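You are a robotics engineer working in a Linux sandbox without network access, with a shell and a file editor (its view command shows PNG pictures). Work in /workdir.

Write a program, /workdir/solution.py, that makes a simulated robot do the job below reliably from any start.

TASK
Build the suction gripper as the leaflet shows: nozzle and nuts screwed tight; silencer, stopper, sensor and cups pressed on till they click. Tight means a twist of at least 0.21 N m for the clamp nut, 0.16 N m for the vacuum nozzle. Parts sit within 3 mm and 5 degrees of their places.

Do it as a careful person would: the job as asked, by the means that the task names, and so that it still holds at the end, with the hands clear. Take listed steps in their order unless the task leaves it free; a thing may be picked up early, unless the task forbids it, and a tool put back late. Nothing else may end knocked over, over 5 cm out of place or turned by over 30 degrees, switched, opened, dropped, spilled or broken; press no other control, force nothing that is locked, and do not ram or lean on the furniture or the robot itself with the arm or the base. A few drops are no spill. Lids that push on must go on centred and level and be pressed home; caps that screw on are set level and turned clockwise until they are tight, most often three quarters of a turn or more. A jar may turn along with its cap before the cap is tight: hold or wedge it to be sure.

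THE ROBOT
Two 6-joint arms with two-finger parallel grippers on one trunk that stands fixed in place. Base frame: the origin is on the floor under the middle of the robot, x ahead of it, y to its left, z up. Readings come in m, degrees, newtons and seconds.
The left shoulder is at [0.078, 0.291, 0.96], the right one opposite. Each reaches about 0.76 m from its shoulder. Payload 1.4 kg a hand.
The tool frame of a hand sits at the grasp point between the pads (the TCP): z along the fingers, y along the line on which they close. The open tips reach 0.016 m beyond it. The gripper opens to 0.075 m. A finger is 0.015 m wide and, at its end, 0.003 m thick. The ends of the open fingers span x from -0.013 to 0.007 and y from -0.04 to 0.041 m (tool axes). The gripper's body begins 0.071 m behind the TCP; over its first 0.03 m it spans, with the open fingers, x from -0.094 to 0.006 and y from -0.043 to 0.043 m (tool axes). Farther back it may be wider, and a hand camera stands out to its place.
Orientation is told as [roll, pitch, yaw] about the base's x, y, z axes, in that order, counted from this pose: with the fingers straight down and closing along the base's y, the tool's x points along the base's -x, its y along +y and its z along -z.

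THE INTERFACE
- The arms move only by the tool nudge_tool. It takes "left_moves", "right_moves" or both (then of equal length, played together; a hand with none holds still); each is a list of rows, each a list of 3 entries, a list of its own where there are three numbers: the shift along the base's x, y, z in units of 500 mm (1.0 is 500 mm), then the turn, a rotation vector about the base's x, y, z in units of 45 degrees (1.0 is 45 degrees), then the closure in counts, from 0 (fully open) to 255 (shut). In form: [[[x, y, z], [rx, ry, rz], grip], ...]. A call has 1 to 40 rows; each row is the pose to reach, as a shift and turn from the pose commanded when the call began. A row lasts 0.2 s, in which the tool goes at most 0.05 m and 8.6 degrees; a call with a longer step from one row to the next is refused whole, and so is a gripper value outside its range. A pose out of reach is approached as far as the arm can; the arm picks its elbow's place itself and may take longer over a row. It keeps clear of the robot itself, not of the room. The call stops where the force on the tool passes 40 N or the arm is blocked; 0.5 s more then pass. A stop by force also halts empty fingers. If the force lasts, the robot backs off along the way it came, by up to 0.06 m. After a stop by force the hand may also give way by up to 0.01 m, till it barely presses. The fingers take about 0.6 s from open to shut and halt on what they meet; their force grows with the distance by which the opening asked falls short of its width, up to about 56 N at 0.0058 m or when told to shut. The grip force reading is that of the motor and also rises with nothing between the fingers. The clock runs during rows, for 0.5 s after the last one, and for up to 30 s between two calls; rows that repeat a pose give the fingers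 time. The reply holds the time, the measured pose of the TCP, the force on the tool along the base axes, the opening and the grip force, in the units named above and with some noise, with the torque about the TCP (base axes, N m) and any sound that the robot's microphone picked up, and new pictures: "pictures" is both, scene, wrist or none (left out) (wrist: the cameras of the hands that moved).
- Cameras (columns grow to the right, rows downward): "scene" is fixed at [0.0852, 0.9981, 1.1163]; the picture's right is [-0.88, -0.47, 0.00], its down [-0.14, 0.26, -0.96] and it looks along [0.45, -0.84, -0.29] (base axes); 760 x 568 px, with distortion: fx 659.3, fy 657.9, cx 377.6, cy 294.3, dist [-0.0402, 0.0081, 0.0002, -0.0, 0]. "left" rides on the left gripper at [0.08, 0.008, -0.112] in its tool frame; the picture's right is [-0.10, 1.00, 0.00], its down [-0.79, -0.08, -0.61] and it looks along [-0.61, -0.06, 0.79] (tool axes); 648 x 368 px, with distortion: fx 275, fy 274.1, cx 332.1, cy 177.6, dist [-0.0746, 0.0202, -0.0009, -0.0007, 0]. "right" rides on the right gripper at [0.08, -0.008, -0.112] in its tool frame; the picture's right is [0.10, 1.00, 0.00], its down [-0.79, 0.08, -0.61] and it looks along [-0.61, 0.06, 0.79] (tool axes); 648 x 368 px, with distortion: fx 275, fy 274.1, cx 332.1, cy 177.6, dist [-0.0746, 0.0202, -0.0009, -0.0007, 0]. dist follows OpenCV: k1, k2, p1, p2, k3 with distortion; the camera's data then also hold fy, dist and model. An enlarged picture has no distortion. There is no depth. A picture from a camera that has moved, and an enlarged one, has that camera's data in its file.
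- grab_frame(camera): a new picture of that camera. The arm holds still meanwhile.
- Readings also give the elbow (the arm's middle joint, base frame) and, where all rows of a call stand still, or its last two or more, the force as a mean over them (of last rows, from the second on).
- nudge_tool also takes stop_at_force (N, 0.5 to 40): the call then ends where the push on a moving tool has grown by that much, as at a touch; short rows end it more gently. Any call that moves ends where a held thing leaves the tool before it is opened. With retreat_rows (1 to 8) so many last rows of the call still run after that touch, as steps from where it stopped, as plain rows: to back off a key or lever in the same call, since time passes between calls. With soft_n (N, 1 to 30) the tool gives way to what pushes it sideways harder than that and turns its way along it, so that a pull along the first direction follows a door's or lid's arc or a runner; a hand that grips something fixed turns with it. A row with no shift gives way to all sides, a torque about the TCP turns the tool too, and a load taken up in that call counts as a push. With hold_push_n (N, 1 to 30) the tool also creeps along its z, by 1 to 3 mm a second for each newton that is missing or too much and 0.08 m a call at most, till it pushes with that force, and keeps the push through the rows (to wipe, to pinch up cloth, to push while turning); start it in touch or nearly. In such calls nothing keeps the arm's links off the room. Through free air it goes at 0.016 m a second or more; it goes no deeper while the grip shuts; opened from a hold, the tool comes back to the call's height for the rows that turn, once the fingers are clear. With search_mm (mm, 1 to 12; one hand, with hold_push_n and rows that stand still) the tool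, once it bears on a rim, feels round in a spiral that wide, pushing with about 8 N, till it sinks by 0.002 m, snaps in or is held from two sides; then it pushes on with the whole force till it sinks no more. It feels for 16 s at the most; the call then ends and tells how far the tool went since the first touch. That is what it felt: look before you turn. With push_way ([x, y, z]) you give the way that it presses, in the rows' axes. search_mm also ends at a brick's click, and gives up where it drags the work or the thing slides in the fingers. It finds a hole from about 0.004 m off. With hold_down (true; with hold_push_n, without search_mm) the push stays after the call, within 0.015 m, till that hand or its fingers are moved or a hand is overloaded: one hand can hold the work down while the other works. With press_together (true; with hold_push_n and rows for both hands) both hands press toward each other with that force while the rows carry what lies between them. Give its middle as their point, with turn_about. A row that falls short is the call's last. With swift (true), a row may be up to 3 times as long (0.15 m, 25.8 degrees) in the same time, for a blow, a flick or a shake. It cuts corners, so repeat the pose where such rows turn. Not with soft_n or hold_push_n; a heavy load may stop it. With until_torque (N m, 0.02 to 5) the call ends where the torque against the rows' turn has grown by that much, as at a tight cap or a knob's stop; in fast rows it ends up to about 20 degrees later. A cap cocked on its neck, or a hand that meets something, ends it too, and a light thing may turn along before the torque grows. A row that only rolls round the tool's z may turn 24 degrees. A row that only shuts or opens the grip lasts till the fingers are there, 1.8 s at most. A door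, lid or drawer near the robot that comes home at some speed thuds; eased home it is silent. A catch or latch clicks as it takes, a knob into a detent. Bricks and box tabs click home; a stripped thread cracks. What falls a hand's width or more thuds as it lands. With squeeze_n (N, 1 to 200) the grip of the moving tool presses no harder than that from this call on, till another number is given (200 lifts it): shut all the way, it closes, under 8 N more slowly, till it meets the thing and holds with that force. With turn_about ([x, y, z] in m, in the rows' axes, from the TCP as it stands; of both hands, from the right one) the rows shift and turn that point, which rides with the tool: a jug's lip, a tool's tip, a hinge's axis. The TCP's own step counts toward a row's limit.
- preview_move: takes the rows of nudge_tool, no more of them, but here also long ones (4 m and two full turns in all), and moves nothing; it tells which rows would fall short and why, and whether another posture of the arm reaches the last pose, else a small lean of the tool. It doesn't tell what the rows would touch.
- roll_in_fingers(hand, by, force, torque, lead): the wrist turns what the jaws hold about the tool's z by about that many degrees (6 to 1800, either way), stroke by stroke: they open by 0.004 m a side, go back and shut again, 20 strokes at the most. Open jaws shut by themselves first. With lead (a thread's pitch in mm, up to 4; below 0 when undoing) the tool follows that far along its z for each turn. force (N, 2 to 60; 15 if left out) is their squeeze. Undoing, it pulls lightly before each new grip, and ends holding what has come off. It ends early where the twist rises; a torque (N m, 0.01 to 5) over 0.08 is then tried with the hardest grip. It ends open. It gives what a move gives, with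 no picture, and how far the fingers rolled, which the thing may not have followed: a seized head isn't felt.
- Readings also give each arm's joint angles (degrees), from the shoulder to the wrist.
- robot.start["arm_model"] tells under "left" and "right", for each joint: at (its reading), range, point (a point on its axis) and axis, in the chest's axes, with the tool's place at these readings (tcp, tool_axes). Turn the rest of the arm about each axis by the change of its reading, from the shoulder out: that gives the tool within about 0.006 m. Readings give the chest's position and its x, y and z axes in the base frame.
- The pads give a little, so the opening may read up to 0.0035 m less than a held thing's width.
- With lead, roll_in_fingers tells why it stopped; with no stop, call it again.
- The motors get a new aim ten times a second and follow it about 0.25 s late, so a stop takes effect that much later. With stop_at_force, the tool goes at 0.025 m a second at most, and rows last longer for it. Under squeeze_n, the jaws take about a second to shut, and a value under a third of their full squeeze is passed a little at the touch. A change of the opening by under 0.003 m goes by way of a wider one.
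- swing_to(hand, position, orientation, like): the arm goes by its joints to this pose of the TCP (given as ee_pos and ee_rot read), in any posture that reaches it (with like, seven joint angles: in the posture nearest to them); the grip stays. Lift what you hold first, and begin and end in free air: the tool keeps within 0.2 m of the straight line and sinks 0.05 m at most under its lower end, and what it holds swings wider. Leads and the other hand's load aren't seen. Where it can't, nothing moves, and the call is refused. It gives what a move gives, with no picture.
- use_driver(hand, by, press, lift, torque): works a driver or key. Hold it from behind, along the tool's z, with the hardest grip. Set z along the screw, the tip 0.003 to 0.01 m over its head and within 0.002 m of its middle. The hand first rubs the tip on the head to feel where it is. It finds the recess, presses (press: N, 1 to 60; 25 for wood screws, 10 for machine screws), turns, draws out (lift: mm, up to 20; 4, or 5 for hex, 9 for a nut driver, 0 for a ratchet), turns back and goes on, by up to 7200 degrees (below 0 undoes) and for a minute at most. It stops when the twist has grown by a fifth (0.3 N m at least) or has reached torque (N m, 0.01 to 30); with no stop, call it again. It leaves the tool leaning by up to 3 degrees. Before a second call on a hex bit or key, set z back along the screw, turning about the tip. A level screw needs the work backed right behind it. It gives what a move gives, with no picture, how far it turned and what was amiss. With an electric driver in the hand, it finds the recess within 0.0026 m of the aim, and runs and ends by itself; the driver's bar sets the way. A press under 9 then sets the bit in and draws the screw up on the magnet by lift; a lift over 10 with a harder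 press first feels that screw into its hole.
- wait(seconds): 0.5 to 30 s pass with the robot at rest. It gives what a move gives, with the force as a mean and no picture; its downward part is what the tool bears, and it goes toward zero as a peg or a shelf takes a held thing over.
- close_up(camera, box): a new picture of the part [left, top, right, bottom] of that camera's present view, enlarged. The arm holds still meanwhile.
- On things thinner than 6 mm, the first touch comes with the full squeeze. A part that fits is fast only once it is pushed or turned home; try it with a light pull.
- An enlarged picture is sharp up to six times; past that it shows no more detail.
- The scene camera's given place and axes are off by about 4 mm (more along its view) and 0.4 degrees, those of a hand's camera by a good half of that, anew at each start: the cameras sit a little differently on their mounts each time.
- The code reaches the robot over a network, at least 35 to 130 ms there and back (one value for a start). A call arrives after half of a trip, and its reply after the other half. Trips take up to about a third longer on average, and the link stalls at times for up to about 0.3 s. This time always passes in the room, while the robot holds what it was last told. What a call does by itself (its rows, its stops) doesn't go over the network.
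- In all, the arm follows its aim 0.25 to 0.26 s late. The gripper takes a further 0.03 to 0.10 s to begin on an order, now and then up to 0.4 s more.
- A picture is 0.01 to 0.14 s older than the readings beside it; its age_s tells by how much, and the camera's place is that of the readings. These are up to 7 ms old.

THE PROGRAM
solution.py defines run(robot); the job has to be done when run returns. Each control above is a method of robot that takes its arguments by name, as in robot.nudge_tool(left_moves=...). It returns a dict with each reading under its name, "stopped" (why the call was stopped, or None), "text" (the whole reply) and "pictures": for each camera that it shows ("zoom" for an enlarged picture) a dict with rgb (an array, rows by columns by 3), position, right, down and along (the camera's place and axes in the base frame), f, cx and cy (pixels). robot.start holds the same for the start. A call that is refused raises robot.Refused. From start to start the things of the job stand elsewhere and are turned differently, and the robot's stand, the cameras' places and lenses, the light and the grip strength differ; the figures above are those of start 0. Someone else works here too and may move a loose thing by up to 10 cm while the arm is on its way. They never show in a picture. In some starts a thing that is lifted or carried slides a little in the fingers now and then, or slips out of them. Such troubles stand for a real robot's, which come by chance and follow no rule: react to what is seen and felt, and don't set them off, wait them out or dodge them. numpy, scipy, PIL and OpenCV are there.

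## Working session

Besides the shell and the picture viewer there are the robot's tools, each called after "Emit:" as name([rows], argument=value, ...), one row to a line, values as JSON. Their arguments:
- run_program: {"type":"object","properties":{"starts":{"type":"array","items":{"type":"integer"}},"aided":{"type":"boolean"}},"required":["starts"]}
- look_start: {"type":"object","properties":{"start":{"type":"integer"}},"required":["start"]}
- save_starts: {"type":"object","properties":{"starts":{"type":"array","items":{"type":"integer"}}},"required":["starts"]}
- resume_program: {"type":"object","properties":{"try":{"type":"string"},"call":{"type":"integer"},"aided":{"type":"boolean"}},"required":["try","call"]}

Start 0 reads:
t: 0.0
left_ee_pos: [0.2896, 0.1654, 0.9905]
left_ee_rot: [-0.3, -0.1, -0.6]
left_ft_force: [-0.4, 0.1, 0.0]
left_ft_torque: [0.0, 0.01, -0.06]
left_grip_width: 0.0749
left_gripper_force: 0.1
left_joint angles: [26.2, 7.0, 0.0, 94.7, 78.0, 89.8, 25.6]
left_elbow: [0.1069, 0.277, 1.2222]
right_ee_pos: [0.2871, -0.4251, 0.9529]
right_ee_rot: [-0.2, 0.4, -0.6]
right_ft_force: [0.9, 0.1, 0.6]
right_ft_torque: [0.02, 0.03, -0.02]
right_grip_width: 0.0749
right_gripper_force: 0.0
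right_joint angles: [-24.6, 6.4, 0.0, 104.0, 69.8, 90.3, -24.1]
right_elbow: [0.1049, -0.321, 1.2221]
chest position: [-0.0, -0.0, 0.96]
chest axes: [[1.0, 0.0, 0.0], [0.0, 1.0, 0.0], [0.0, 0.0, 1.0]]
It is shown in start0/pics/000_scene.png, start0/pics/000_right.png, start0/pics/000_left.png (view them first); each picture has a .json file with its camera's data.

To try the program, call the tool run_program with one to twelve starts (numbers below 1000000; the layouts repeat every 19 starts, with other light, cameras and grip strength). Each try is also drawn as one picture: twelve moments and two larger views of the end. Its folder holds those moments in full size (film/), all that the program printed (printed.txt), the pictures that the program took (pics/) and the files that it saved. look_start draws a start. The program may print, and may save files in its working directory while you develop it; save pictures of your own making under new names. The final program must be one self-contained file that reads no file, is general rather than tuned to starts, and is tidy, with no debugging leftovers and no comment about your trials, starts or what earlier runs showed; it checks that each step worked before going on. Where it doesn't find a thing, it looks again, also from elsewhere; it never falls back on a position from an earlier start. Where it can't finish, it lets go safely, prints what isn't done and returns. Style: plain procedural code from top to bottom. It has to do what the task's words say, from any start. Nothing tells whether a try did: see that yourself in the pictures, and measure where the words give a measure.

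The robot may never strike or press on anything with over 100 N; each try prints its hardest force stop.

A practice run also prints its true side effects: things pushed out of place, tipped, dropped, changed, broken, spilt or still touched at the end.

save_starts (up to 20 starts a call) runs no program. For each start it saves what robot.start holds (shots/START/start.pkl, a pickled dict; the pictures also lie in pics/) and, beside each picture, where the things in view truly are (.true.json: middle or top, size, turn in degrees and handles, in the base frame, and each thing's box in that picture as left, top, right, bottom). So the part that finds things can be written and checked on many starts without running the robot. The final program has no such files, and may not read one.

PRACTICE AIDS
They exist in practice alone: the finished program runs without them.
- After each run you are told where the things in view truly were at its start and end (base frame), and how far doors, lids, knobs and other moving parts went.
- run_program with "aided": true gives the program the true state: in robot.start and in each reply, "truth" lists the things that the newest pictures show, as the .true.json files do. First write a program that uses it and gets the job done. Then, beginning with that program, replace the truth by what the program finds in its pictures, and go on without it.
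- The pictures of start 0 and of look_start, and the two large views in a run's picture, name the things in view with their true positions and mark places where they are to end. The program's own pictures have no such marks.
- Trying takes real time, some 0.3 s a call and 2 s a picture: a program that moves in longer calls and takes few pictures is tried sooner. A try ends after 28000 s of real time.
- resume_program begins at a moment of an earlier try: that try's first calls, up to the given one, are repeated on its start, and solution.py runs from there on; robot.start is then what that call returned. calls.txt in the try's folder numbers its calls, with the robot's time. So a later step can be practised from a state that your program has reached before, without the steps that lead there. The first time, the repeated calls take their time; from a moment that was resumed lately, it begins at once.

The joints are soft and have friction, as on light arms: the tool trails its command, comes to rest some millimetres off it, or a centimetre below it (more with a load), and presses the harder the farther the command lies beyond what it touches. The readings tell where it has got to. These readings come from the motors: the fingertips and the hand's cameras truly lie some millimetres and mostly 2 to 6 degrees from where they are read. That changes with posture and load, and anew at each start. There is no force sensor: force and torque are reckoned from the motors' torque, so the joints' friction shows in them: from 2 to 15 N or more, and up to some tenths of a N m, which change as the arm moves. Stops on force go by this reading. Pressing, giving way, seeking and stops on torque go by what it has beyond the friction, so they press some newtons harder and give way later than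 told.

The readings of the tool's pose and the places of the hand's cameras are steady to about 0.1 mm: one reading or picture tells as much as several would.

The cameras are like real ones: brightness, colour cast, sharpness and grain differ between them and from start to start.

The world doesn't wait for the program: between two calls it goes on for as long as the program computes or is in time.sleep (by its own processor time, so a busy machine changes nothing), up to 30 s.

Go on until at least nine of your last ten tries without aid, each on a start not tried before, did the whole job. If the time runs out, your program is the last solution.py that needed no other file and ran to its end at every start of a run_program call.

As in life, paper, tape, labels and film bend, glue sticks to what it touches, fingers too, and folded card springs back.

```bash
cd /workdir && ls -laR . | head -50 && cat start0/pics/*.json; nproc; free -g; python3 -c "import cv2, scipy, numpy; print(cv2.__version__, scipy.__version__, numpy.__version__)"; pip list 2>/dev/null
```

```text
.:
total 16
drwxr-xr-x  4 agent agent 4096 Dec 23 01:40 .
drwxr-xr-x 22 root  root  4096 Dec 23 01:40 ..
drwxr-xr-x  2 agent agent 4096 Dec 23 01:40 pics
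drwxr-xr-x  3 agent agent 4096 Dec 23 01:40 start0

./pics:
total 8
drwxr-xr-x 2 agent agent 4096 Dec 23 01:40 .
drwxr-xr-x 4 agent agent 4096 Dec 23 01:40 ..

./start0:
total 12
drwxr-xr-x 3 agent agent 4096 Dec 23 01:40 .
drwxr-xr-x 4 agent agent 4096 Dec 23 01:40 ..
drwxr-xr-x 2 agent agent 4096 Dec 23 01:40 pics

./start0/pics:
total 1200
drwxr-xr-x 2 agent agent   4096 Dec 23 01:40 .
drwxr-xr-x 3 agent agent   4096 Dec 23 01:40 ..
-rw-r--r-- 1 agent agent    279 Jan  1  1970 000_left.json
-rw-r--r-- 1 agent agent 291052 Jan  1  1970 000_left.png
-rw-r--r-- 1 agent agent    279 Jan  1  1970 000_right.json
-rw-r--r-- 1 agent agent 349970 Jan  1  1970 000_right.png
-rw-r--r-- 1 agent agent    273 Jan  1  1970 000_scene.json
-rw-r--r-- 1 agent agent 561052 Jan  1  1970 000_scene.png
{"position": [0.2098, 0.1749, 1.1015], "right": [0.1078, 0.9942, -0.0041], "down": [0.7846, -0.0825, 0.6144], "along": [0.6105, -0.0694, -0.789], "f": 275.0, "cx": 332.1, "cy": 177.6, "fy": 274.1, "dist": [-0.0746, 0.0202, -0.0009, -0.0007, 0], "model": "radial", "age_s": 0.028}{"position": [0.208, -0.4319, 1.0654], "right": [-0.0875, 0.9962, -0.0029], "down": [0.7916, 0.0714, 0.6068], "along": [0.6047, 0.0508, -0.7949], "f": 275.0, "cx": 332.1, "cy": 177.6, "fy": 274.1, "dist": [-0.0746, 0.0202, -0.0009, -0.0007, 0], "model": "radial", "age_s": 0.025}{"position": [0.0852, 0.9981, 1.1163], "right": [-0.8837, -0.4681, 0.0], "down": [-0.137, 0.2587, -0.9562], "along": [0.4475, -0.845, -0.2928], "f": 659.3, "cx": 377.6, "cy": 294.3, "fy": 657.9, "dist": [-0.0402, 0.0081, 0.0002, -0.0, 0], "model": "radial", "age_s": 0.109}2
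               total        used        free      shared  buff/cache   available
Mem:               3           0           3           0           0           3
Swap:              0           0           0
4.12.0 1.16.1 2.3.5
```

View /workdir/start0/pics/000_scene.png

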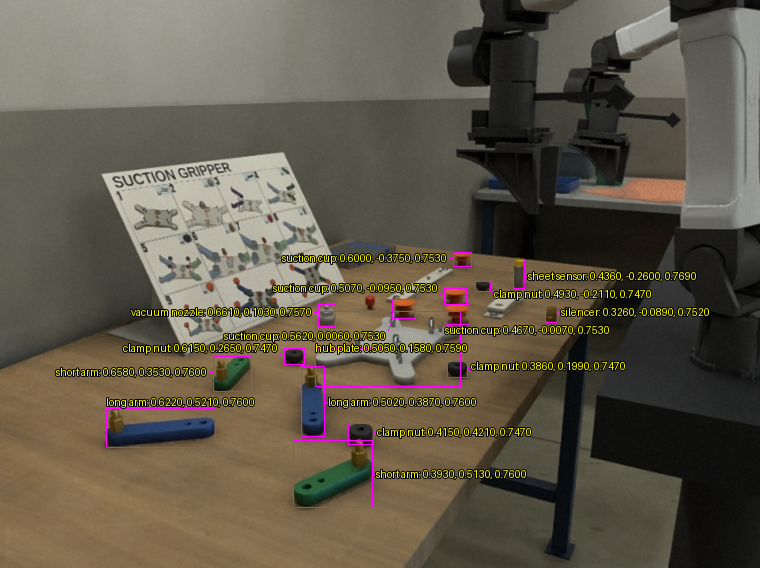

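View /workdir/start0/pics/000_right.png

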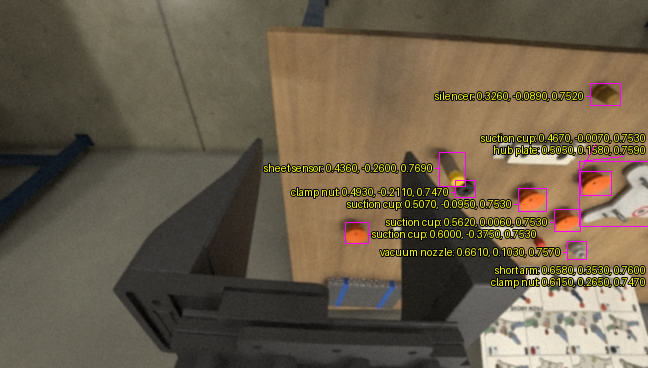

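View /workdir/start0/pics/000_left.png

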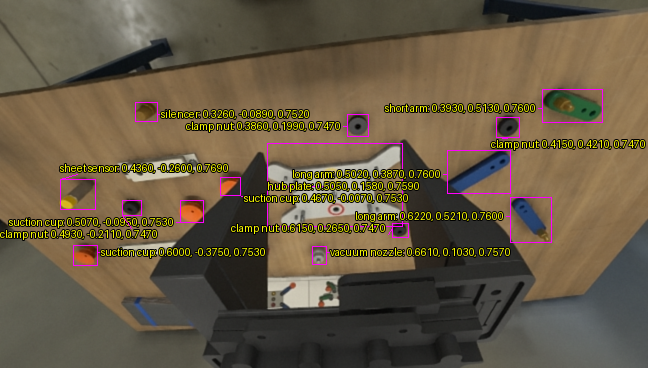

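Emit:
save_starts(starts=[0,1,2,3,4,5,6,7,8,9,10,11,12,13,14,15,16,17,18,19])

```text
shots/0: start.pkl, pics/000_scene.true.json, pics/000_right.true.json, pics/000_left.true.json
shots/1: start.pkl, pics/000_scene.true.json, pics/000_right.true.json, pics/000_left.true.json
shots/2: start.pkl, pics/000_scene.true.json, pics/000_right.true.json, pics/000_left.true.json
shots/3: start.pkl, pics/000_scene.true.json, pics/000_right.true.json, pics/000_left.true.json
shots/4: start.pkl, pics/000_scene.true.json, pics/000_right.true.json, pics/000_left.true.json
shots/5: start.pkl, pics/000_scene.true.json, pics/000_right.true.json, pics/000_left.true.json
shots/6: start.pkl, pics/000_scene.true.json, pics/000_right.true.json, pics/000_left.true.json
shots/7: start.pkl, pics/000_scene.true.json, pics/000_right.true.json, pics/000_left.true.json
shots/8: start.pkl, pics/000_scene.true.json, pics/000_right.true.json, pics/000_left.true.json
shots/9: start.pkl, pics/000_scene.true.json, pics/000_right.true.json, pics/000_left.true.json
shots/10: start.pkl, pics/000_scene.true.json, pics/000_right.true.json, pics/000_left.true.json
shots/11: start.pkl, pics/000_scene.true.json, pics/000_right.true.json, pics/000_left.true.json
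shots/12: start.pkl, pics/000_scene.true.json, pics/000_right.true.json, pics/000_left.true.json
shots/13: start.pkl, pics/000_scene.true.json, pics/000_right.true.json, pics/000_left.true.json
shots/14: start.pkl, pics/000_scene.true.json, pics/000_right.true.json, pics/000_left.true.json
shots/15: start.pkl, pics/000_scene.true.json, pics/000_right.true.json, pics/000_left.true.json
shots/16: start.pkl, pics/000_scene.true.json, pics/000_right.true.json, pics/000_left.true.json
shots/17: start.pkl, pics/000_scene.true.json, pics/000_right.true.json, pics/000_left.true.json
shots/18: start.pkl, pics/000_scene.true.json, pics/000_right.true.json, pics/000_left.true.json
shots/19: start.pkl, pics/000_scene.true.json, pics/000_right.true.json, pics/000_left.true.json
```

```bash
cd /workdir && cat > solution.py <<'EOF'
import numpy as np, pickle
from PIL import Image
def run(robot):
    print(robot.start["text"])
    print(robot.start.keys())
    print(robot.start.get("truth"))
    print([a for a in dir(robot)])
    r = robot.close_up(camera="scene", box=[90,140,360,350])
    print(r["text"])
    for i,b in enumerate([[100,160,230,260],[200,150,330,250],[120,220,250,320],[220,200,350,300],[140,260,270,360]]):
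        r = robot.close_up(camera="scene", box=b)
    print({k:v for k,v in r["pictures"]["zoom"].items() if k!="rgb"}, r["pictures"]["zoom"]["rgb"].shape)
    r = robot.close_up(camera="scene", box=[300,270,480,400])
    r = robot.close_up(camera="scene", box=[420,230,580,340])
    r = robot.close_up(camera="scene", box=[270,400,400,510])
EOF
```

```text
(no output)
```

Emit:
run_program(starts=[0], aided=true)

```text
start 0: the program ran to its end; ended at 1 s after 9 calls; force stops 0; side effects: none; picture: runs/002_start0/film.png
truly, at the start (base frame, m): hub plate middle [0.505, 0.158, 0.759], turned -90.0 degrees; long arm middle [0.502, 0.387, 0.76], turned -55.0 degrees; long arm middle [0.622, 0.521, 0.76], turned 39.0 degrees; short arm middle [0.658, 0.353, 0.76], turned 107.0 degrees; short arm middle [0.393, 0.513, 0.76], turned -112.0 degrees; clamp nut middle [0.615, 0.265, 0.747], turned -91.0 degrees; suction cup middle [0.467, -0.007, 0.753], turned 65.0 degrees; clamp nut middle [0.415, 0.421, 0.747], turned 28.0 degrees; suction cup middle [0.507, -0.095, 0.753], turned 131.0 degrees; clamp nut middle [0.386, 0.199, 0.747], turned -148.0 degrees; suction cup middle [0.6, -0.375, 0.753], turned 167.0 degrees; clamp nut middle [0.493, -0.211, 0.747], turned -66.0 degrees; suction cup middle [0.562, 0.006, 0.753], turned 153.0 degrees; vacuum nozzle middle [0.661, 0.103, 0.757], turned -27.0 degrees; silencer middle [0.326, -0.089, 0.752], turned -123.0 degrees; sheet sensor middle [0.436, -0.26, 0.769], turned -118.0 degrees
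truly, at the end (base frame, m): hub plate middle [0.505, 0.158, 0.759], turned -90.0 degrees; long arm middle [0.502, 0.387, 0.76], turned -55.0 degrees; long arm middle [0.622, 0.521, 0.76], turned 39.0 degrees; short arm middle [0.658, 0.353, 0.76], turned 107.0 degrees; short arm middle [0.393, 0.513, 0.76], turned -112.0 degrees; clamp nut middle [0.615, 0.265, 0.747], turned -91.0 degrees; suction cup middle [0.467, -0.007, 0.753], turned 65.0 degrees; clamp nut middle [0.415, 0.421, 0.747], turned 28.0 degrees; suction cup middle [0.507, -0.095, 0.753], turned 131.0 degrees; clamp nut middle [0.386, 0.199, 0.747], turned -148.0 degrees; suction cup middle [0.6, -0.375, 0.753], turned 167.0 degrees; clamp nut middle [0.493, -0.211, 0.747], turned -66.0 degrees; suction cup middle [0.562, 0.006, 0.753], turned 153.0 degrees; vacuum nozzle middle [0.661, 0.103, 0.757], turned -27.0 degrees; silencer middle [0.326, -0.089, 0.752], turned -123.0 degrees; sheet sensor middle [0.436, -0.26, 0.769], turned -118.0 degrees
 107.0, 'tilt': 0, 'foot_top_z': [0.74, 0.78]}, {'name': 'short arm', 'centre': [0.393, 0.513, 0.76], 'size': [0.09, 0.026, 0.04], 'yaw': -112.0, 'tilt': 0, 'foot_top_z': [0.74, 0.78]}, {'name': 'clamp nut', 'centre': [0.615, 0.265, 0.747], 'size': [0.028, 0.028, 0.015], 'yaw': -91.0, 'tilt': 0, 'foot_top_z': [0.74, 0.755]}, {'name': 'suction cup', 'centre': [0.467, -0.007, 0.753], 'size': [0.04, 0.04, 0.026], 'yaw': 65.0, 'tilt': 0, 'foot_top_z': [0.74, 0.766]}, {'name': 'clamp nut', 'centre': [0.415, 0.421, 0.747], 'size': [0.028, 0.028, 0.015], 'yaw': 28.0, 'tilt': 0, 'foot_top_z': [0.74, 0.755]}, {'name': 'suction cup', 'centre': [0.507, -0.095, 0.753], 'size': [0.04, 0.04, 0.026], 'yaw': 131.0, 'tilt': 0, 'foot_top_z': [0.74, 0.766]}, {'name': 'clamp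 nut', 'centre': [0.386, 0.199, 0.747], 'size': [0.028, 0.028, 0.015], 'yaw': -148.0, 'tilt': 0, 'foot_top_z': [0.74, 0.755]}, {'name': 'suction cup', 'centre': [0.6, -0.375, 0.753], 'size': [0.04, 0.04, 0.026], 'yaw': 167.0, 'tilt': 0, 'foot_top_z': [0.74, 0.766]}, {'name': 'clamp nut', 'centre': [0.493, -0.211, 0.747], 'size': [0.028, 0.028, 0.015], 'yaw': -66.0, 'tilt': 0, 'foot_top_z': [0.74, 0.755]}, {'name': 'suction cup', 'centre': [0.562, 0.006, 0.753], 'size': [0.04, 0.04, 0.026], 'yaw': 153.0, 'tilt': 0, 'foot_top_z': [0.74, 0.766]}, {'name': 'vacuum nozzle', 'centre': [0.661, 0.103, 0.757], 'size': [0.028, 0.028, 0.034], 'yaw': -27.0, 'tilt': 0, 'foot_top_z': [0.74, 0.774]}, {'name': 'silencer', 'centre': [0.326, -0.089, 0.752], 'size': [0.019, 0.019, 0.025], 'yaw': -123.0, 'tilt': 0, 'foot_top_z': [0.74, 0.765]}, {'name': 'sheet sensor', 'centre': [0.436, -0.26, 0.769], 'size': [0.019, 0.019, 0.058], 'yaw': -118.0, 'tilt': 0, 'foot_top_z': [0.74, 0.798]}]
['Refused', '__class__', '__delattr__', '__dict__', '__dir__', '__doc__', '__eq__', '__firstlineno__', '__format__', '__ge__', '__getattr__', '__getattribute__', '__getstate__', '__gt__', '__hash__', '__init__', '__init_subclass__', '__le__', '__lt__', '__module__', '__ne__', '__new__', '__reduce__', '__reduce_ex__', '__repr__', '__setattr__', '__sizeof__', '__static_attributes__', '__str__', '__subclasshook__', '__weakref__', '_answer', '_n', 'start']
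2.68 times; it has an f, cx and cy of its own
{'position': array([0.0852, 0.9981, 1.1163]), 'right': array([-0.8837, -0.4681,  0.    ]), 'down': array([-0.137 ,  0.2587, -0.9562]), 'along': array([ 0.4475, -0.845 , -0.2928]), 'f': 3719.7, 'cx': 1357.8, 'cy': 194.8, 'age_s': 0.097} (568, 760, 3)
```

```bash
cd /workdir && ls -R runs | head -50; head -c 3000 runs/002_start0/printed.txt; cat runs/002_start0/calls.txt; cat shots/0/pics/000_scene.true.json; python3 -c "
import pickle
d=pickle.load(open('shots/0/start.pkl','rb'))
for k,v in d.items():
    if k!='pictures': print(k,v)
print({k:v for k,v in d['pictures']['left'].items() if k!='rgb'})
"
```

```text
runs:
002_start0

runs/002_start0:
calls.txt
film
film.png
pics
printed.txt
solution.py

runs/002_start0/film:
00_0s.png
01_0s.png
02_0s.png
03_0s.png
04_0s.png
05_0s.png
06_1s.png
07_1s.png
08_1s.png
09_1s.png
10_1s.png
11_1s.png

runs/002_start0/pics:
000_left.json
000_left.png
000_right.json
000_right.png
000_scene.json
000_scene.png
001_zoom.json
001_zoom.png
002_zoom.json
002_zoom.png
003_zoom.json
003_zoom.png
004_zoom.json
004_zoom.png
005_zoom.json
005_zoom.png
006_zoom.json
006_zoom.png
007_zoom.json
007_zoom.png
008_zoom.json
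008_zoom.png
009_zoom.json
009_zoom.png
t: 0.0
left_ee_pos: [0.2896, 0.1654, 0.9905]
left_ee_rot: [-0.3, -0.1, -0.6]
left_ft_force: [-0.4, 0.1, 0.0]
left_ft_torque: [0.0, 0.01, -0.06]
left_grip_width: 0.0749
left_gripper_force: 0.1
left_joint angles: [26.2, 7.0, 0.0, 94.7, 78.0, 89.8, 25.6]
left_elbow: [0.1069, 0.277, 1.2222]
right_ee_pos: [0.2871, -0.4251, 0.9529]
right_ee_rot: [-0.2, 0.4, -0.6]
right_ft_force: [0.9, 0.1, 0.6]
right_ft_torque: [0.02, 0.03, -0.02]
right_grip_width: 0.0749
right_gripper_force: 0.0
right_joint angles: [-24.6, 6.4, 0.0, 104.0, 69.8, 90.3, -24.1]
right_elbow: [0.1049, -0.321, 1.2221]
chest position: [-0.0, -0.0, 0.96]
chest axes: [[1.0, 0.0, 0.0], [0.0, 1.0, 0.0], [0.0, 0.0, 1.0]]
dict_keys(['stopped', 'text', 't', 'left_ee_pos', 'left_ee_rot', 'left_ft_force', 'left_ft_torque', 'left_grip_width', 'left_gripper_force', 'left_joint angles', 'left_elbow', 'right_ee_pos', 'right_ee_rot', 'right_ft_force', 'right_ft_torque', 'right_grip_width', 'right_gripper_force', 'right_joint angles', 'right_elbow', 'chest position', 'chest axes', 'truth', 'pictures', 'arm_model'])
[{'name': 'hub plate', 'centre': [0.505, 0.158, 0.759], 'size': [0.218, 0.157, 0.038], 'yaw': -90.0, 'tilt': 0, 'foot_top_z': [0.74, 0.778]}, {'name': 'long arm', 'centre': [0.502, 0.387, 0.76], 'size': [0.12, 0.026, 0.04], 'yaw': -55.0, 'tilt': 0, 'foot_top_z': [0.74, 0.78]}, {'name': 'long arm', 'centre': [0.622, 0.521, 0.76], 'size': [0.12, 0.026, 0.04], 'yaw': 39.0, 'tilt': 0, 'foot_top_z': [0.74, 0.78]}, {'name': 'short arm', 'centre': [0.658, 0.353, 0.76], 'size': [0.09, 0.026, 0.04], 'yaw': 107.0, 'tilt': 0, 'foot_top_z': [0.74, 0.78]}, {'name': 'short arm', 'centre': [0.393, 0.513, 0.76], 'size': [0.09, 0.026, 0.04], 'yaw': -112.0, 'tilt': 0, 'foot_top_z': [0.74, 0.78]}, {'name':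 'clamp nut', 'centre': [0.615, 0.265, 0.747], 'size': [0.028, 0.028, 0.015], 'yaw': -91.0, 'tilt': 0, 'foot_top_z': [0.74, 0.755]}, {'name': 'suction cup', 'centre': [0.467, -0.007, 0.753], 'size': [0.04, 0.04, 0.026], 'yaw': 65.0, 'tilt': 0, 'foot_top_z': [0.74, 0.766]}, {'name': 'clamp nut', 'centre': [0.415, 0.421, 0.747], 'size': [0.028, 0.028, 0.015], 'yaw': 28.0, 'tilt': 0, 'foot_top_z': [0.74, 0.755]}, {'name': 'suction cup', 'centre': [0.507, -0.095, 0.753], 'size': [0.04, 0.04, 0.026], 'yaw': 131.0, 'tilt': 0, 'foot_top_z': [0.74, 0.766]}, {'name': 'clamp nut', 'centre': [0.386, 0.199, 0.747], 'size': [0.028, 0.028, 0.015], 'yaw': -148.0, 'tilt': 0, 'foot_top_z': [0.74, 0.755]}, {'name': 'suction cup', 'centre': [0.6, -0.375, 0.753], 'size': [0.04, 0.04, 0.026], 'yaw': 167.0, 'tilt': 0, 'foot_top_z': [0.74, 0.766]}, {'name': 'clamp nut', 'centre': [0.493, -0.211, 0.747], 'size': [0.028, 0.028, 0.015], 'yaw': -66.0, 'tilt': 0, 'foot_top_z': [0.74, 0.755]}, {'name': 'suction cup', 'centre': [0.562, 0.006, 0.753], 'size': [0.04, 0.04, 0.026], 'yaw': 153.0, 'tilt': 0, 'foot_top_z': [0.74, 0.766]}, {'name': 'vacuum nozzle', 'centre': [0.661, 0.103, 0.757], 'size': [0.028, 0.028, 0.034], 'yaw': -27.0, 'tilt':1 0.1 s close_up
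2 0.1 s close_up
3 0.2 s close_up
4 0.3 s close_up
5 0.3 s close_up
6 0.4 s close_up
7 0.5 s close_up
8 0.5 s close_up
9 0.6 s close_up
{"time_s": 0.0, "things": [{"name": "hub plate", "centre": [0.505, 0.158, 0.759], "size": [0.218, 0.157, 0.038], "yaw": -90.0, "tilt": 0, "foot_top_z": [0.74, 0.778], "box": [315, 311, 460, 386]}, {"name": "long arm", "centre": [0.502, 0.387, 0.76], "size": [0.12, 0.026, 0.04], "yaw": -55.0, "tilt": 0, "foot_top_z": [0.74, 0.78], "box": [301, 366, 324, 436]}, {"name": "long arm", "centre": [0.622, 0.521, 0.76], "size": [0.12, 0.026, 0.04], "yaw": 39.0, "tilt": 0, "foot_top_z": [0.74, 0.78], "box": [106, 408, 215, 447]}, {"name": "short arm", "centre": [0.658, 0.353, 0.76], "size": [0.09, 0.026, 0.04], "yaw": 107.0, "tilt": 0, "foot_top_z": [0.74, 0.78], "box": [213, 356, 251, 391]}, {"name": "short arm", "centre": [0.393, 0.513, 0.76], "size": [0.09, 0.026, 0.04], "yaw": -112.0, "tilt": 0, "foot_top_z": [0.74, 0.78], "box": [293, 440, 372, 507]}, {"name": "clamp nut", "centre": [0.615, 0.265, 0.747], "size": [0.028, 0.028, 0.015], "yaw": -91.0, "tilt": 0, "foot_top_z": [0.74, 0.755], "box": [284, 348, 304, 364]}, {"name": "suction cup", "centre": [0.467, -0.007, 0.753], "size": [0.04, 0.04, 0.026], "yaw": 65.0, "tilt": 0, "foot_top_z": [0.74, 0.766], "box": [445, 304, 469, 324]}, {"name": "clamp nut", "centre": [0.415, 0.421, 0.747], "size": [0.028, 0.028, 0.015], "yaw": 28.0, "tilt": 0, "foot_top_z": [0.74, 0.755], "box": [348, 423, 373, 444]}, {"name": "suction cup", "centre": [0.507, -0.095, 0.753], "size": [0.04, 0.04, 0.026], "yaw": 131.0, "tilt": 0, "foot_top_z": [0.74, 0.766], "box": [444, 288, 466, 304]}, {"name": "clamp nut", "centre": [0.386, 0.199, 0.747], "size": [0.028, 0.028, 0.015], "yaw": -148.0, "tilt": 0, "foot_top_z":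 [0.74, 0.755], "box": [447, 361, 467, 377]}, {"name": "suction cup", "centre": [0.6, -0.375, 0.753], "size": [0.04, 0.04, 0.026], "yaw": 167.0, "tilt": 0, "foot_top_z": [0.74, 0.766], "box": [453, 252, 471, 266]}, {"name": "clamp nut", "centre": [0.493, -0.211, 0.747], "size": [0.028, 0.028, 0.015], "yaw": -66.0, "tilt": 0, "foot_top_z": [0.74, 0.755], "box": [475, 281, 490, 291]}, {"name": "suction cup", "centre": [0.562, 0.006, 0.753], "size": [0.04, 0.04, 0.026], "yaw": 153.0, "tilt": 0, "foot_top_z": [0.74, 0.766], "box": [392, 299, 415, 318]}, {"name": "vacuum nozzle", "centre": [0.661, 0.103, 0.757], "size": [0.028, 0.028, 0.034], "yaw": -27.0, "tilt": 0, "foot_top_z": [0.74, 0.774], "box": [318, 304, 335, 326]}, {"name": "silencer", "centre": [0.326, -0.089, 0.752], "size": [0.019, 0.019, 0.025], "yaw": -123.0, "tilt": 0, "foot_top_z": [0.74, 0.765], "box": [545, 305, 557, 322]}, {"name": "sheet sensor", "centre": [0.436, -0.26, 0.769], "size": [0.019, 0.019, 0.058], "yaw": -118.0, "tilt": 0, "foot_top_z": [0.74, 0.798], "box": [513, 259, 524, 288]}]}stopped None
text t: 0.0
left_ee_pos: [0.2896, 0.1654, 0.9905]
left_ee_rot: [-0.3, -0.1, -0.6]
left_ft_force: [-0.4, 0.1, 0.0]
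left_ft_torque: [0.0, 0.01, -0.06]
left_grip_width: 0.0749
left_gripper_force: 0.1
left_joint angles: [26.2, 7.0, 0.0, 94.7, 78.0, 89.8, 25.6]
left_elbow: [0.1069, 0.277, 1.2222]
right_ee_pos: [0.2871, -0.4251, 0.9529]
right_ee_rot: [-0.2, 0.4, -0.6]
right_ft_force: [0.9, 0.1, 0.6]
right_ft_torque: [0.02, 0.03, -0.02]
right_grip_width: 0.0749
right_gripper_force: 0.0
right_joint angles: [-24.6, 6.4, 0.0, 104.0, 69.8, 90.3, -24.1]
right_elbow: [0.1049, -0.321, 1.2221]
chest position: [-0.0, -0.0, 0.96]
chest axes: [[1.0, 0.0, 0.0], [0.0, 1.0, 0.0], [0.0, 0.0, 1.0]]
t 0.0
left_ee_pos [0.2896, 0.1654, 0.9905]
left_ee_rot [-0.3, -0.1, -0.6]
left_ft_force [-0.4, 0.1, 0.0]
left_ft_torque [0.0, 0.01, -0.06]
left_grip_width 0.0749
left_gripper_force 0.1
left_joint angles [26.2, 7.0, 0.0, 94.7, 78.0, 89.8, 25.6]
left_elbow [0.1069, 0.277, 1.2222]
right_ee_pos [0.2871, -0.4251, 0.9529]
right_ee_rot [-0.2, 0.4, -0.6]
right_ft_force [0.9, 0.1, 0.6]
right_ft_torque [0.02, 0.03, -0.02]
right_grip_width 0.0749
right_gripper_force 0.0
right_joint angles [-24.6, 6.4, 0.0, 104.0, 69.8, 90.3, -24.1]
right_elbow [0.1049, -0.321, 1.2221]
chest position [-0.0, -0.0, 0.96]
chest axes [[1.0, 0.0, 0.0], [0.0, 1.0, 0.0], [0.0, 0.0, 1.0]]
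arm_model {'left': {'at': [26.19, 7.01, 0.0, 94.74, 78.05, 89.81, 25.6], 'range': [[-148.0, 173.0], [-88.0, 118.0], [0.0, 0.0], [2.0, 175.0], [-88.0, 88.0], [2.0, 178.0], [-118.0, 118.0]], 'point': [[0.06, 0.3, -0.0409], [0.0779, 0.2912, 0.0], [0.0779, 0.2912, 0.0], [0.1069, 0.2769, 0.262], [0.3331, 0.1657, 0.2709], [0.3687, 0.1481, 0.197], [0.3334, 0.1654, 0.1616]], 'axis': [[0.0, 0.0, -1.0], [0.4414, 0.8973, 0.0], [0.0, 0.0, 0.0], [0.4414, 0.8973, 0.0], [0.4414, 0.8973, 0.0], [0.8973, -0.4414, 0.0035], [-0.0017, 0.0045, 1.0]], 'slides': [False, False, False, False, False, False, False], 'tcp': [0.2896, 0.1653, 0.0305], 'tool_axes': [[-0.9999, 0.0103, -0.0018], [0.0103, 0.9999, -0.0045], [0.0017, -0.0045, -1.0]]}, 'right': {'at': [-24.65, 6.43, 0.0, 104.04, 69.82, 90.35, -24.06], 'range': [[-148.0, 173.0], [-88.0, 118.0], [0.0, 0.0], [2.0, 175.0], [-88.0, 88.0], [2.0, 178.0], [-118.0, 118.0]], 'point': [[0.06, -0.3, -0.0409], [0.0782, -0.3083, 0.0], [0.0782, -0.3083, 0.0], [0.1051, -0.3207, 0.2623], [0.3328, -0.4251, 0.2329], [0.3683, -0.4415, 0.1587], [0.3321, -0.4251, 0.1236]], 'axis': [[0.0, 0.0, 1.0], [0.4171, 0.9089, 0.0], [0.0, 0.0, 0.0], [0.4171, 0.9089, 0.0], [0.4171, 0.9089, 0.0], [-0.9089, 0.4171, 0.0051], [-0.0072, -0.0034, -1.0]], 'slides': [False, False, False, False, False, False, False], 'tcp': [0.2872, -0.4251, -0.0071], 'tool_axes': [[-0.9999, 0.0103, 0.0071], [0.0103, 0.9999, -0.0035], [-0.0072, -0.0034, -1.0]]}}
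{'position': array([0.2098, 0.1749, 1.1015]), 'right': array([ 0.1078,  0.9942, -0.0041]), 'down': array([ 0.7846, -0.0825,  0.6144]), 'along': array([ 0.6105, -0.0694, -0.789 ]), 'f': 275.0, 'cx': 332.1, 'cy': 177.6, 'fy': 274.1, 'dist': array([-0.0746,  0.0202, -0.0009, -0.0007,  0.    ]), 'model': 'radial', 'age_s': 0.028}
```

View /workdir/runs/002_start0/film.png

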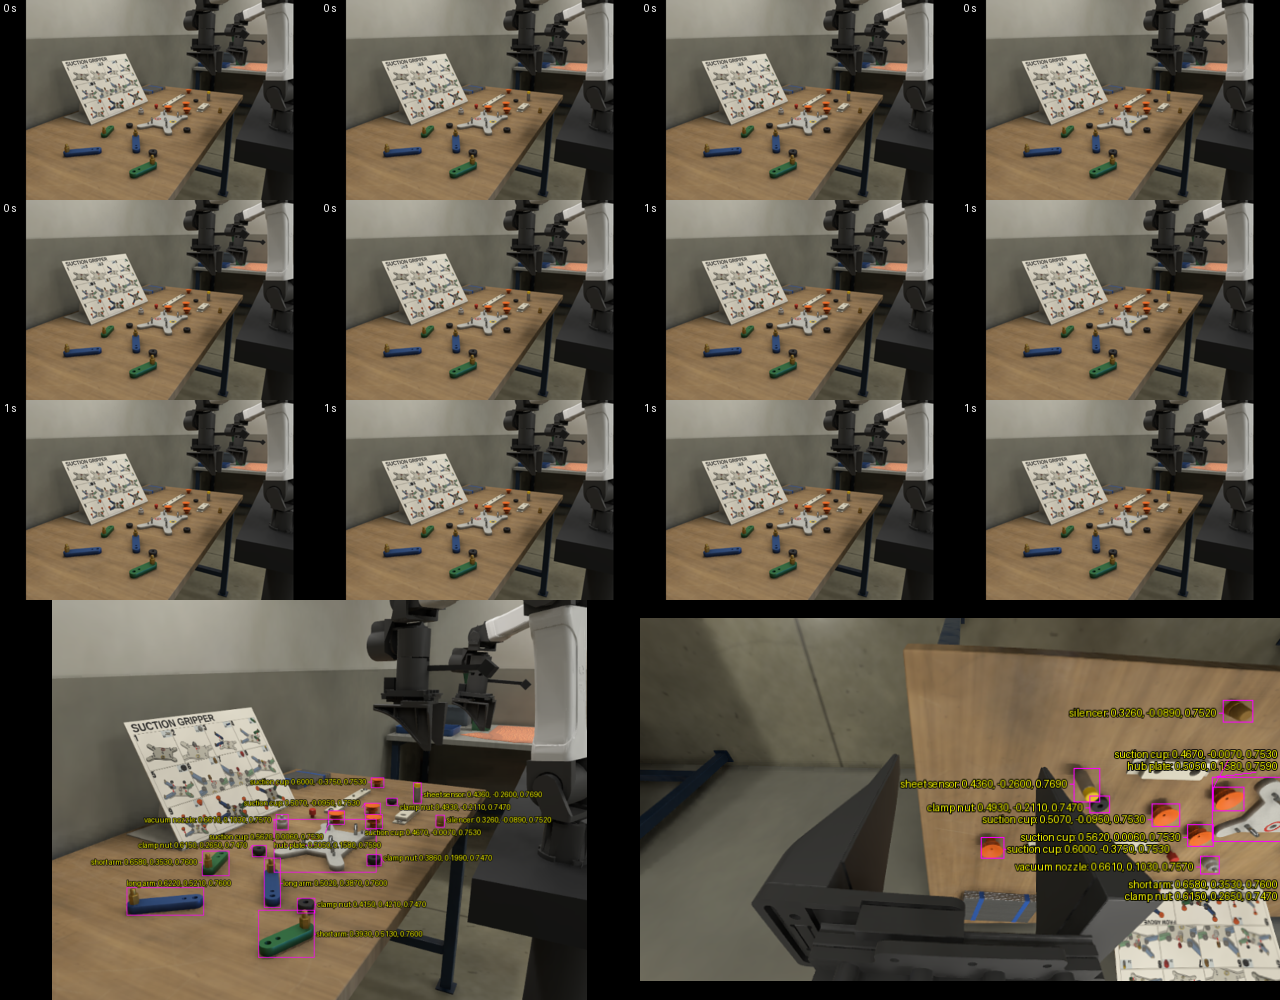

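View /workdir/runs/002_start0/pics/001_zoom.png

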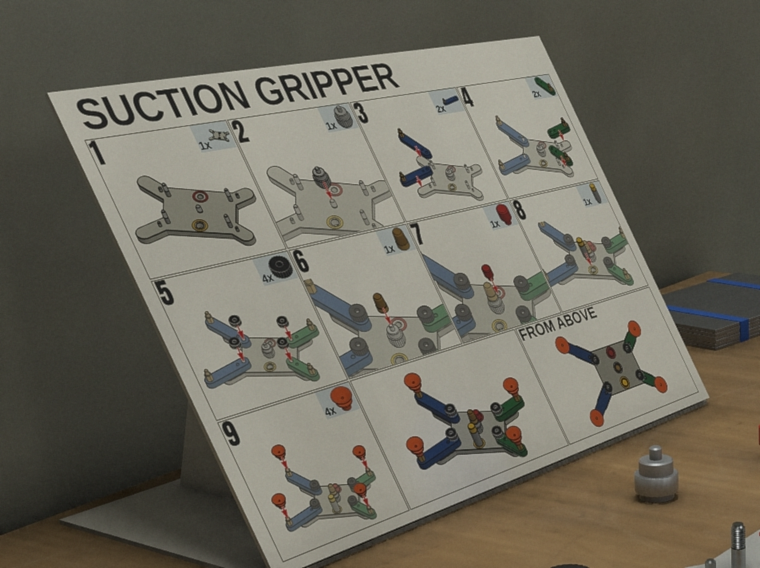

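```bash
cd /workdir && mkdir -p tools && cat > tools/mont.py <<'EOF'
import sys
from PIL import Image, ImageDraw
def mont(files, out, cols=2, scale=1.0, label=True):
    ims=[Image.open(f).convert('RGB') if isinstance(f,str) else f for f in files]
    ims=[i.resize((int(i.width*scale),int(i.height*scale)),Image.LANCZOS) for i in ims]
    w=max(i.width for i in ims);h=max(i.height for i in ims)
    rows=(len(ims)+cols-1)//cols
    M=Image.new('RGB',(w*cols,h*rows))
    d=ImageDraw.Draw(M)
    for k,i in enumerate(ims):
        M.paste(i,((k%cols)*w,(k//cols)*h))
        if label and isinstance(files[k],str): d.text(((k%cols)*w+3,(k//cols)*h+3),'/'.join(files[k].split('/')[-3:]),fill=(255,255,0))
    M.save(out)
if __name__=='__main__':
    mont(sys.argv[4:],sys.argv[1],int(sys.argv[2]),float(sys.argv[3]))
EOF
python3 tools/mont.py /tmp/m.png 2 1 runs/002_start0/pics/00{7,8,9,2}_zoom.png
```

```text
(no output)
```

View /tmp/m.png

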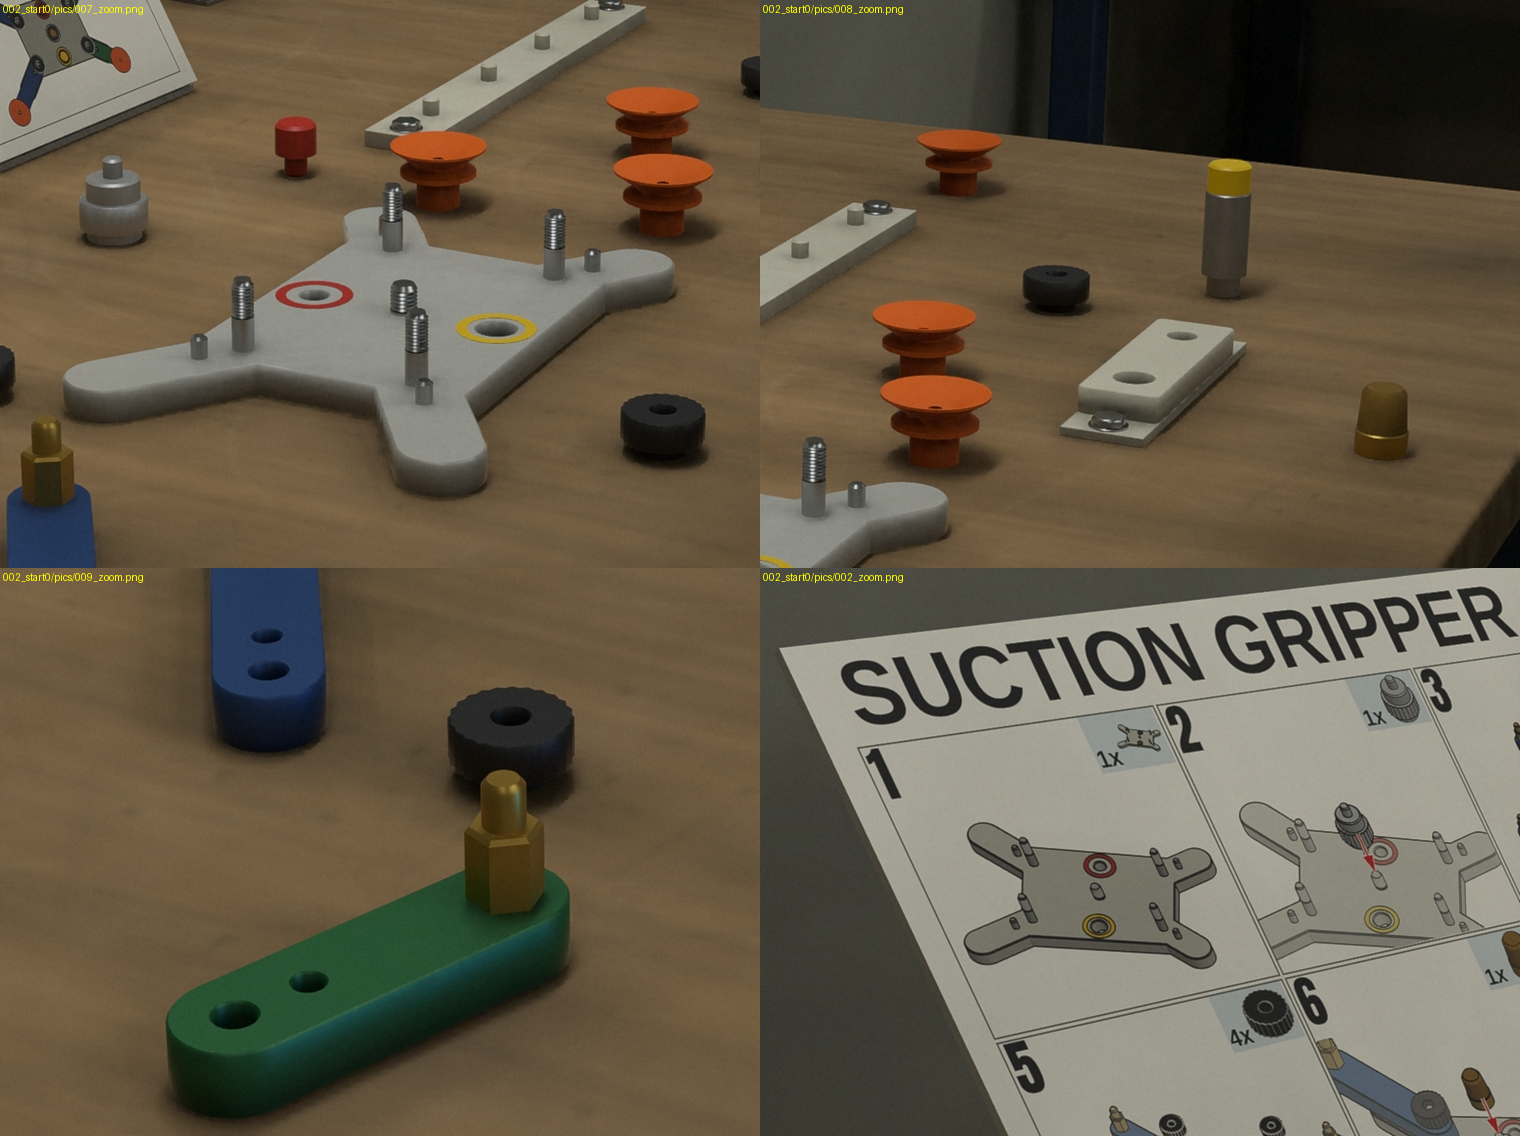

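```bash
cd /workdir && python3 tools/mont.py /tmp/m.png 2 1 runs/002_start0/pics/00{3,4,5,6}_zoom.png; python3 - <<'EOF'
import sys; sys.path.insert(0,'tools')
from mont import mont
import pickle
from PIL import Image
ims=[]
for s in range(20):
    d=pickle.load(open(f'shots/{s}/start.pkl','rb'))
    p=d['pictures']['scene']
    ims.append(Image.fromarray(p['rgb']))
    print(s,p['position'],p['along'],p['f'],d['left_ee_pos'],d['right_ee_pos'],d['chest position'], d['pictures']['left']['f'])
mont(ims,'/tmp/m2.png',4,0.62)
EOF
```

```text
0 [0.0852 0.9981 1.1163] [ 0.4475 -0.845  -0.2928] 659.3 [0.2896, 0.1654, 0.9905] [0.2871, -0.4251, 0.9529] [-0.0, -0.0, 0.96] 275.0
1 [-0.0239 -1.0572  1.4487] [ 0.2965  0.8162 -0.4958] 754.7 [0.3134, 0.534, 0.9567] [0.3107, -0.115, 0.9562] [0.0001, -0.0, 0.96] 275.0
2 [ 0.0851 -0.7736  1.1033] [ 0.4546  0.8438 -0.2851] 754.7 [0.3327, 0.5131, 0.9575] [0.3013, -0.1405, 0.9769] [0.0001, -0.0, 0.9601] 275.0
3 [0.0202 0.7996 1.0694] [ 0.397  -0.8841 -0.2466] 638.6 [0.2633, 0.064, 0.9916] [0.3355, -0.2895, 0.9557] [0.0, 0.0, 0.9601] 275.0
4 [0.0191 1.7285 1.4612] [ 0.2706 -0.8967 -0.3504] 754.7 [0.336, 0.5082, 0.9576] [0.3437, -0.1912, 0.9561] [-0.0001, -0.0, 0.9601] 275.0
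5 [-0.1399 -1.0611  1.2721] [ 0.411   0.8517 -0.3251] 754.7 [0.3044, 0.5431, 0.9568] [0.2605, -0.0723, 0.9787] [-0.0001, 0.0, 0.96] 275.0
6 [-0.0761  0.8395  1.1127] [ 0.6088 -0.7463 -0.2691] 754.7 [0.2637, 0.0602, 0.9578] [0.2479, -0.4827, 0.9842] [0.0, -0.0001, 0.9601] 275.0
7 [0.0686 0.8018 1.2199] [ 0.5066 -0.7573 -0.4121] 724.8 [0.3496, 0.1863, 0.9563] [0.3404, -0.5026, 0.9567] [-0.0001, -0.0, 0.96] 275.0
8 [0.0127 0.8237 1.2555] [ 0.3526 -0.8041 -0.4786] 651.2 [0.3179, 0.0952, 0.9532] [0.3563, -0.1661, 0.9554] [-0.0001, -0.0001, 0.9599] 275.0
9 [0.1791 1.0166 1.3035] [ 0.3343 -0.8123 -0.478 ] 715.1 [0.3253, 0.226, 0.9806] [0.2929, -0.4123, 0.9745] [0.0001, 0.0, 0.9599] 275.0
10 [0.0616 0.85   1.1744] [ 0.4591 -0.8136 -0.3568] 748.2 [0.3177, 0.0934, 0.957] [0.3076, -0.1234, 0.9562] [-0.0, 0.0, 0.96] 275.0
11 [-0.1943  1.1925  1.2578] [ 0.4955 -0.8083 -0.318 ] 754.7 [0.3006, 0.1401, 0.9565] [0.2549, -0.4709, 0.9768] [0.0001, -0.0001, 0.96] 275.0
12 [0.3706 1.0897 1.1073] [ 0.1094 -0.947  -0.3019] 705.8 [0.321, 0.3219, 0.9548] [0.271, -0.0149, 0.9568] [0.0001, 0.0, 0.9599] 275.0
13 [ 0.0062 -0.8747  1.1324] [ 0.5578  0.7734 -0.3011] 754.7 [0.3486, 0.1886, 0.9568] [0.3512, -0.1779, 0.9561] [0.0, 0.0, 0.96] 275.0
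14 [ 0.0069 -1.1999  1.2236] [ 0.382   0.8724 -0.3048] 754.7 [0.2896, 0.4146, 0.953] [0.3346, -0.2068, 0.9558] [-0.0001, -0.0001, 0.9598] 275.0
15 [-0.2284 -1.229   1.271 ] [ 0.5079  0.8075 -0.3   ] 754.7 [0.2881, 0.4194, 0.9547] [0.3673, -0.201, 0.9561] [-0.0001, -0.0001, 0.9599] 275.0
16 [ 0.1201 -0.9057  1.1156] [ 0.4222  0.8612 -0.283 ] 705.8 [0.2843, 0.4278, 0.9545] [0.3199, -0.2296, 0.9556] [-0.0001, -0.0002, 0.9601] 275.0
17 [ 0.2352 -0.8764  1.1575] [ 0.2434  0.8922 -0.3804] 702.0 [0.3069, 0.1343, 0.9894] [0.3504, -0.179, 0.9555] [0.0, 0.0001, 0.96] 275.0
18 [0.3176 1.0297 1.1175] [ 0.031  -0.9495 -0.3123] 667.4 [0.3321, 0.211, 0.9556] [0.3085, -0.1205, 0.9839] [-0.0001, -0.0, 0.96] 275.0
19 [ 0.0378 -0.8047  1.1313] [ 0.4872  0.8275 -0.2791] 754.7 [0.2837, 0.5667, 0.9562] [0.264, -0.0643, 1.0114] [-0.0001, -0.0, 0.96] 275.0
```

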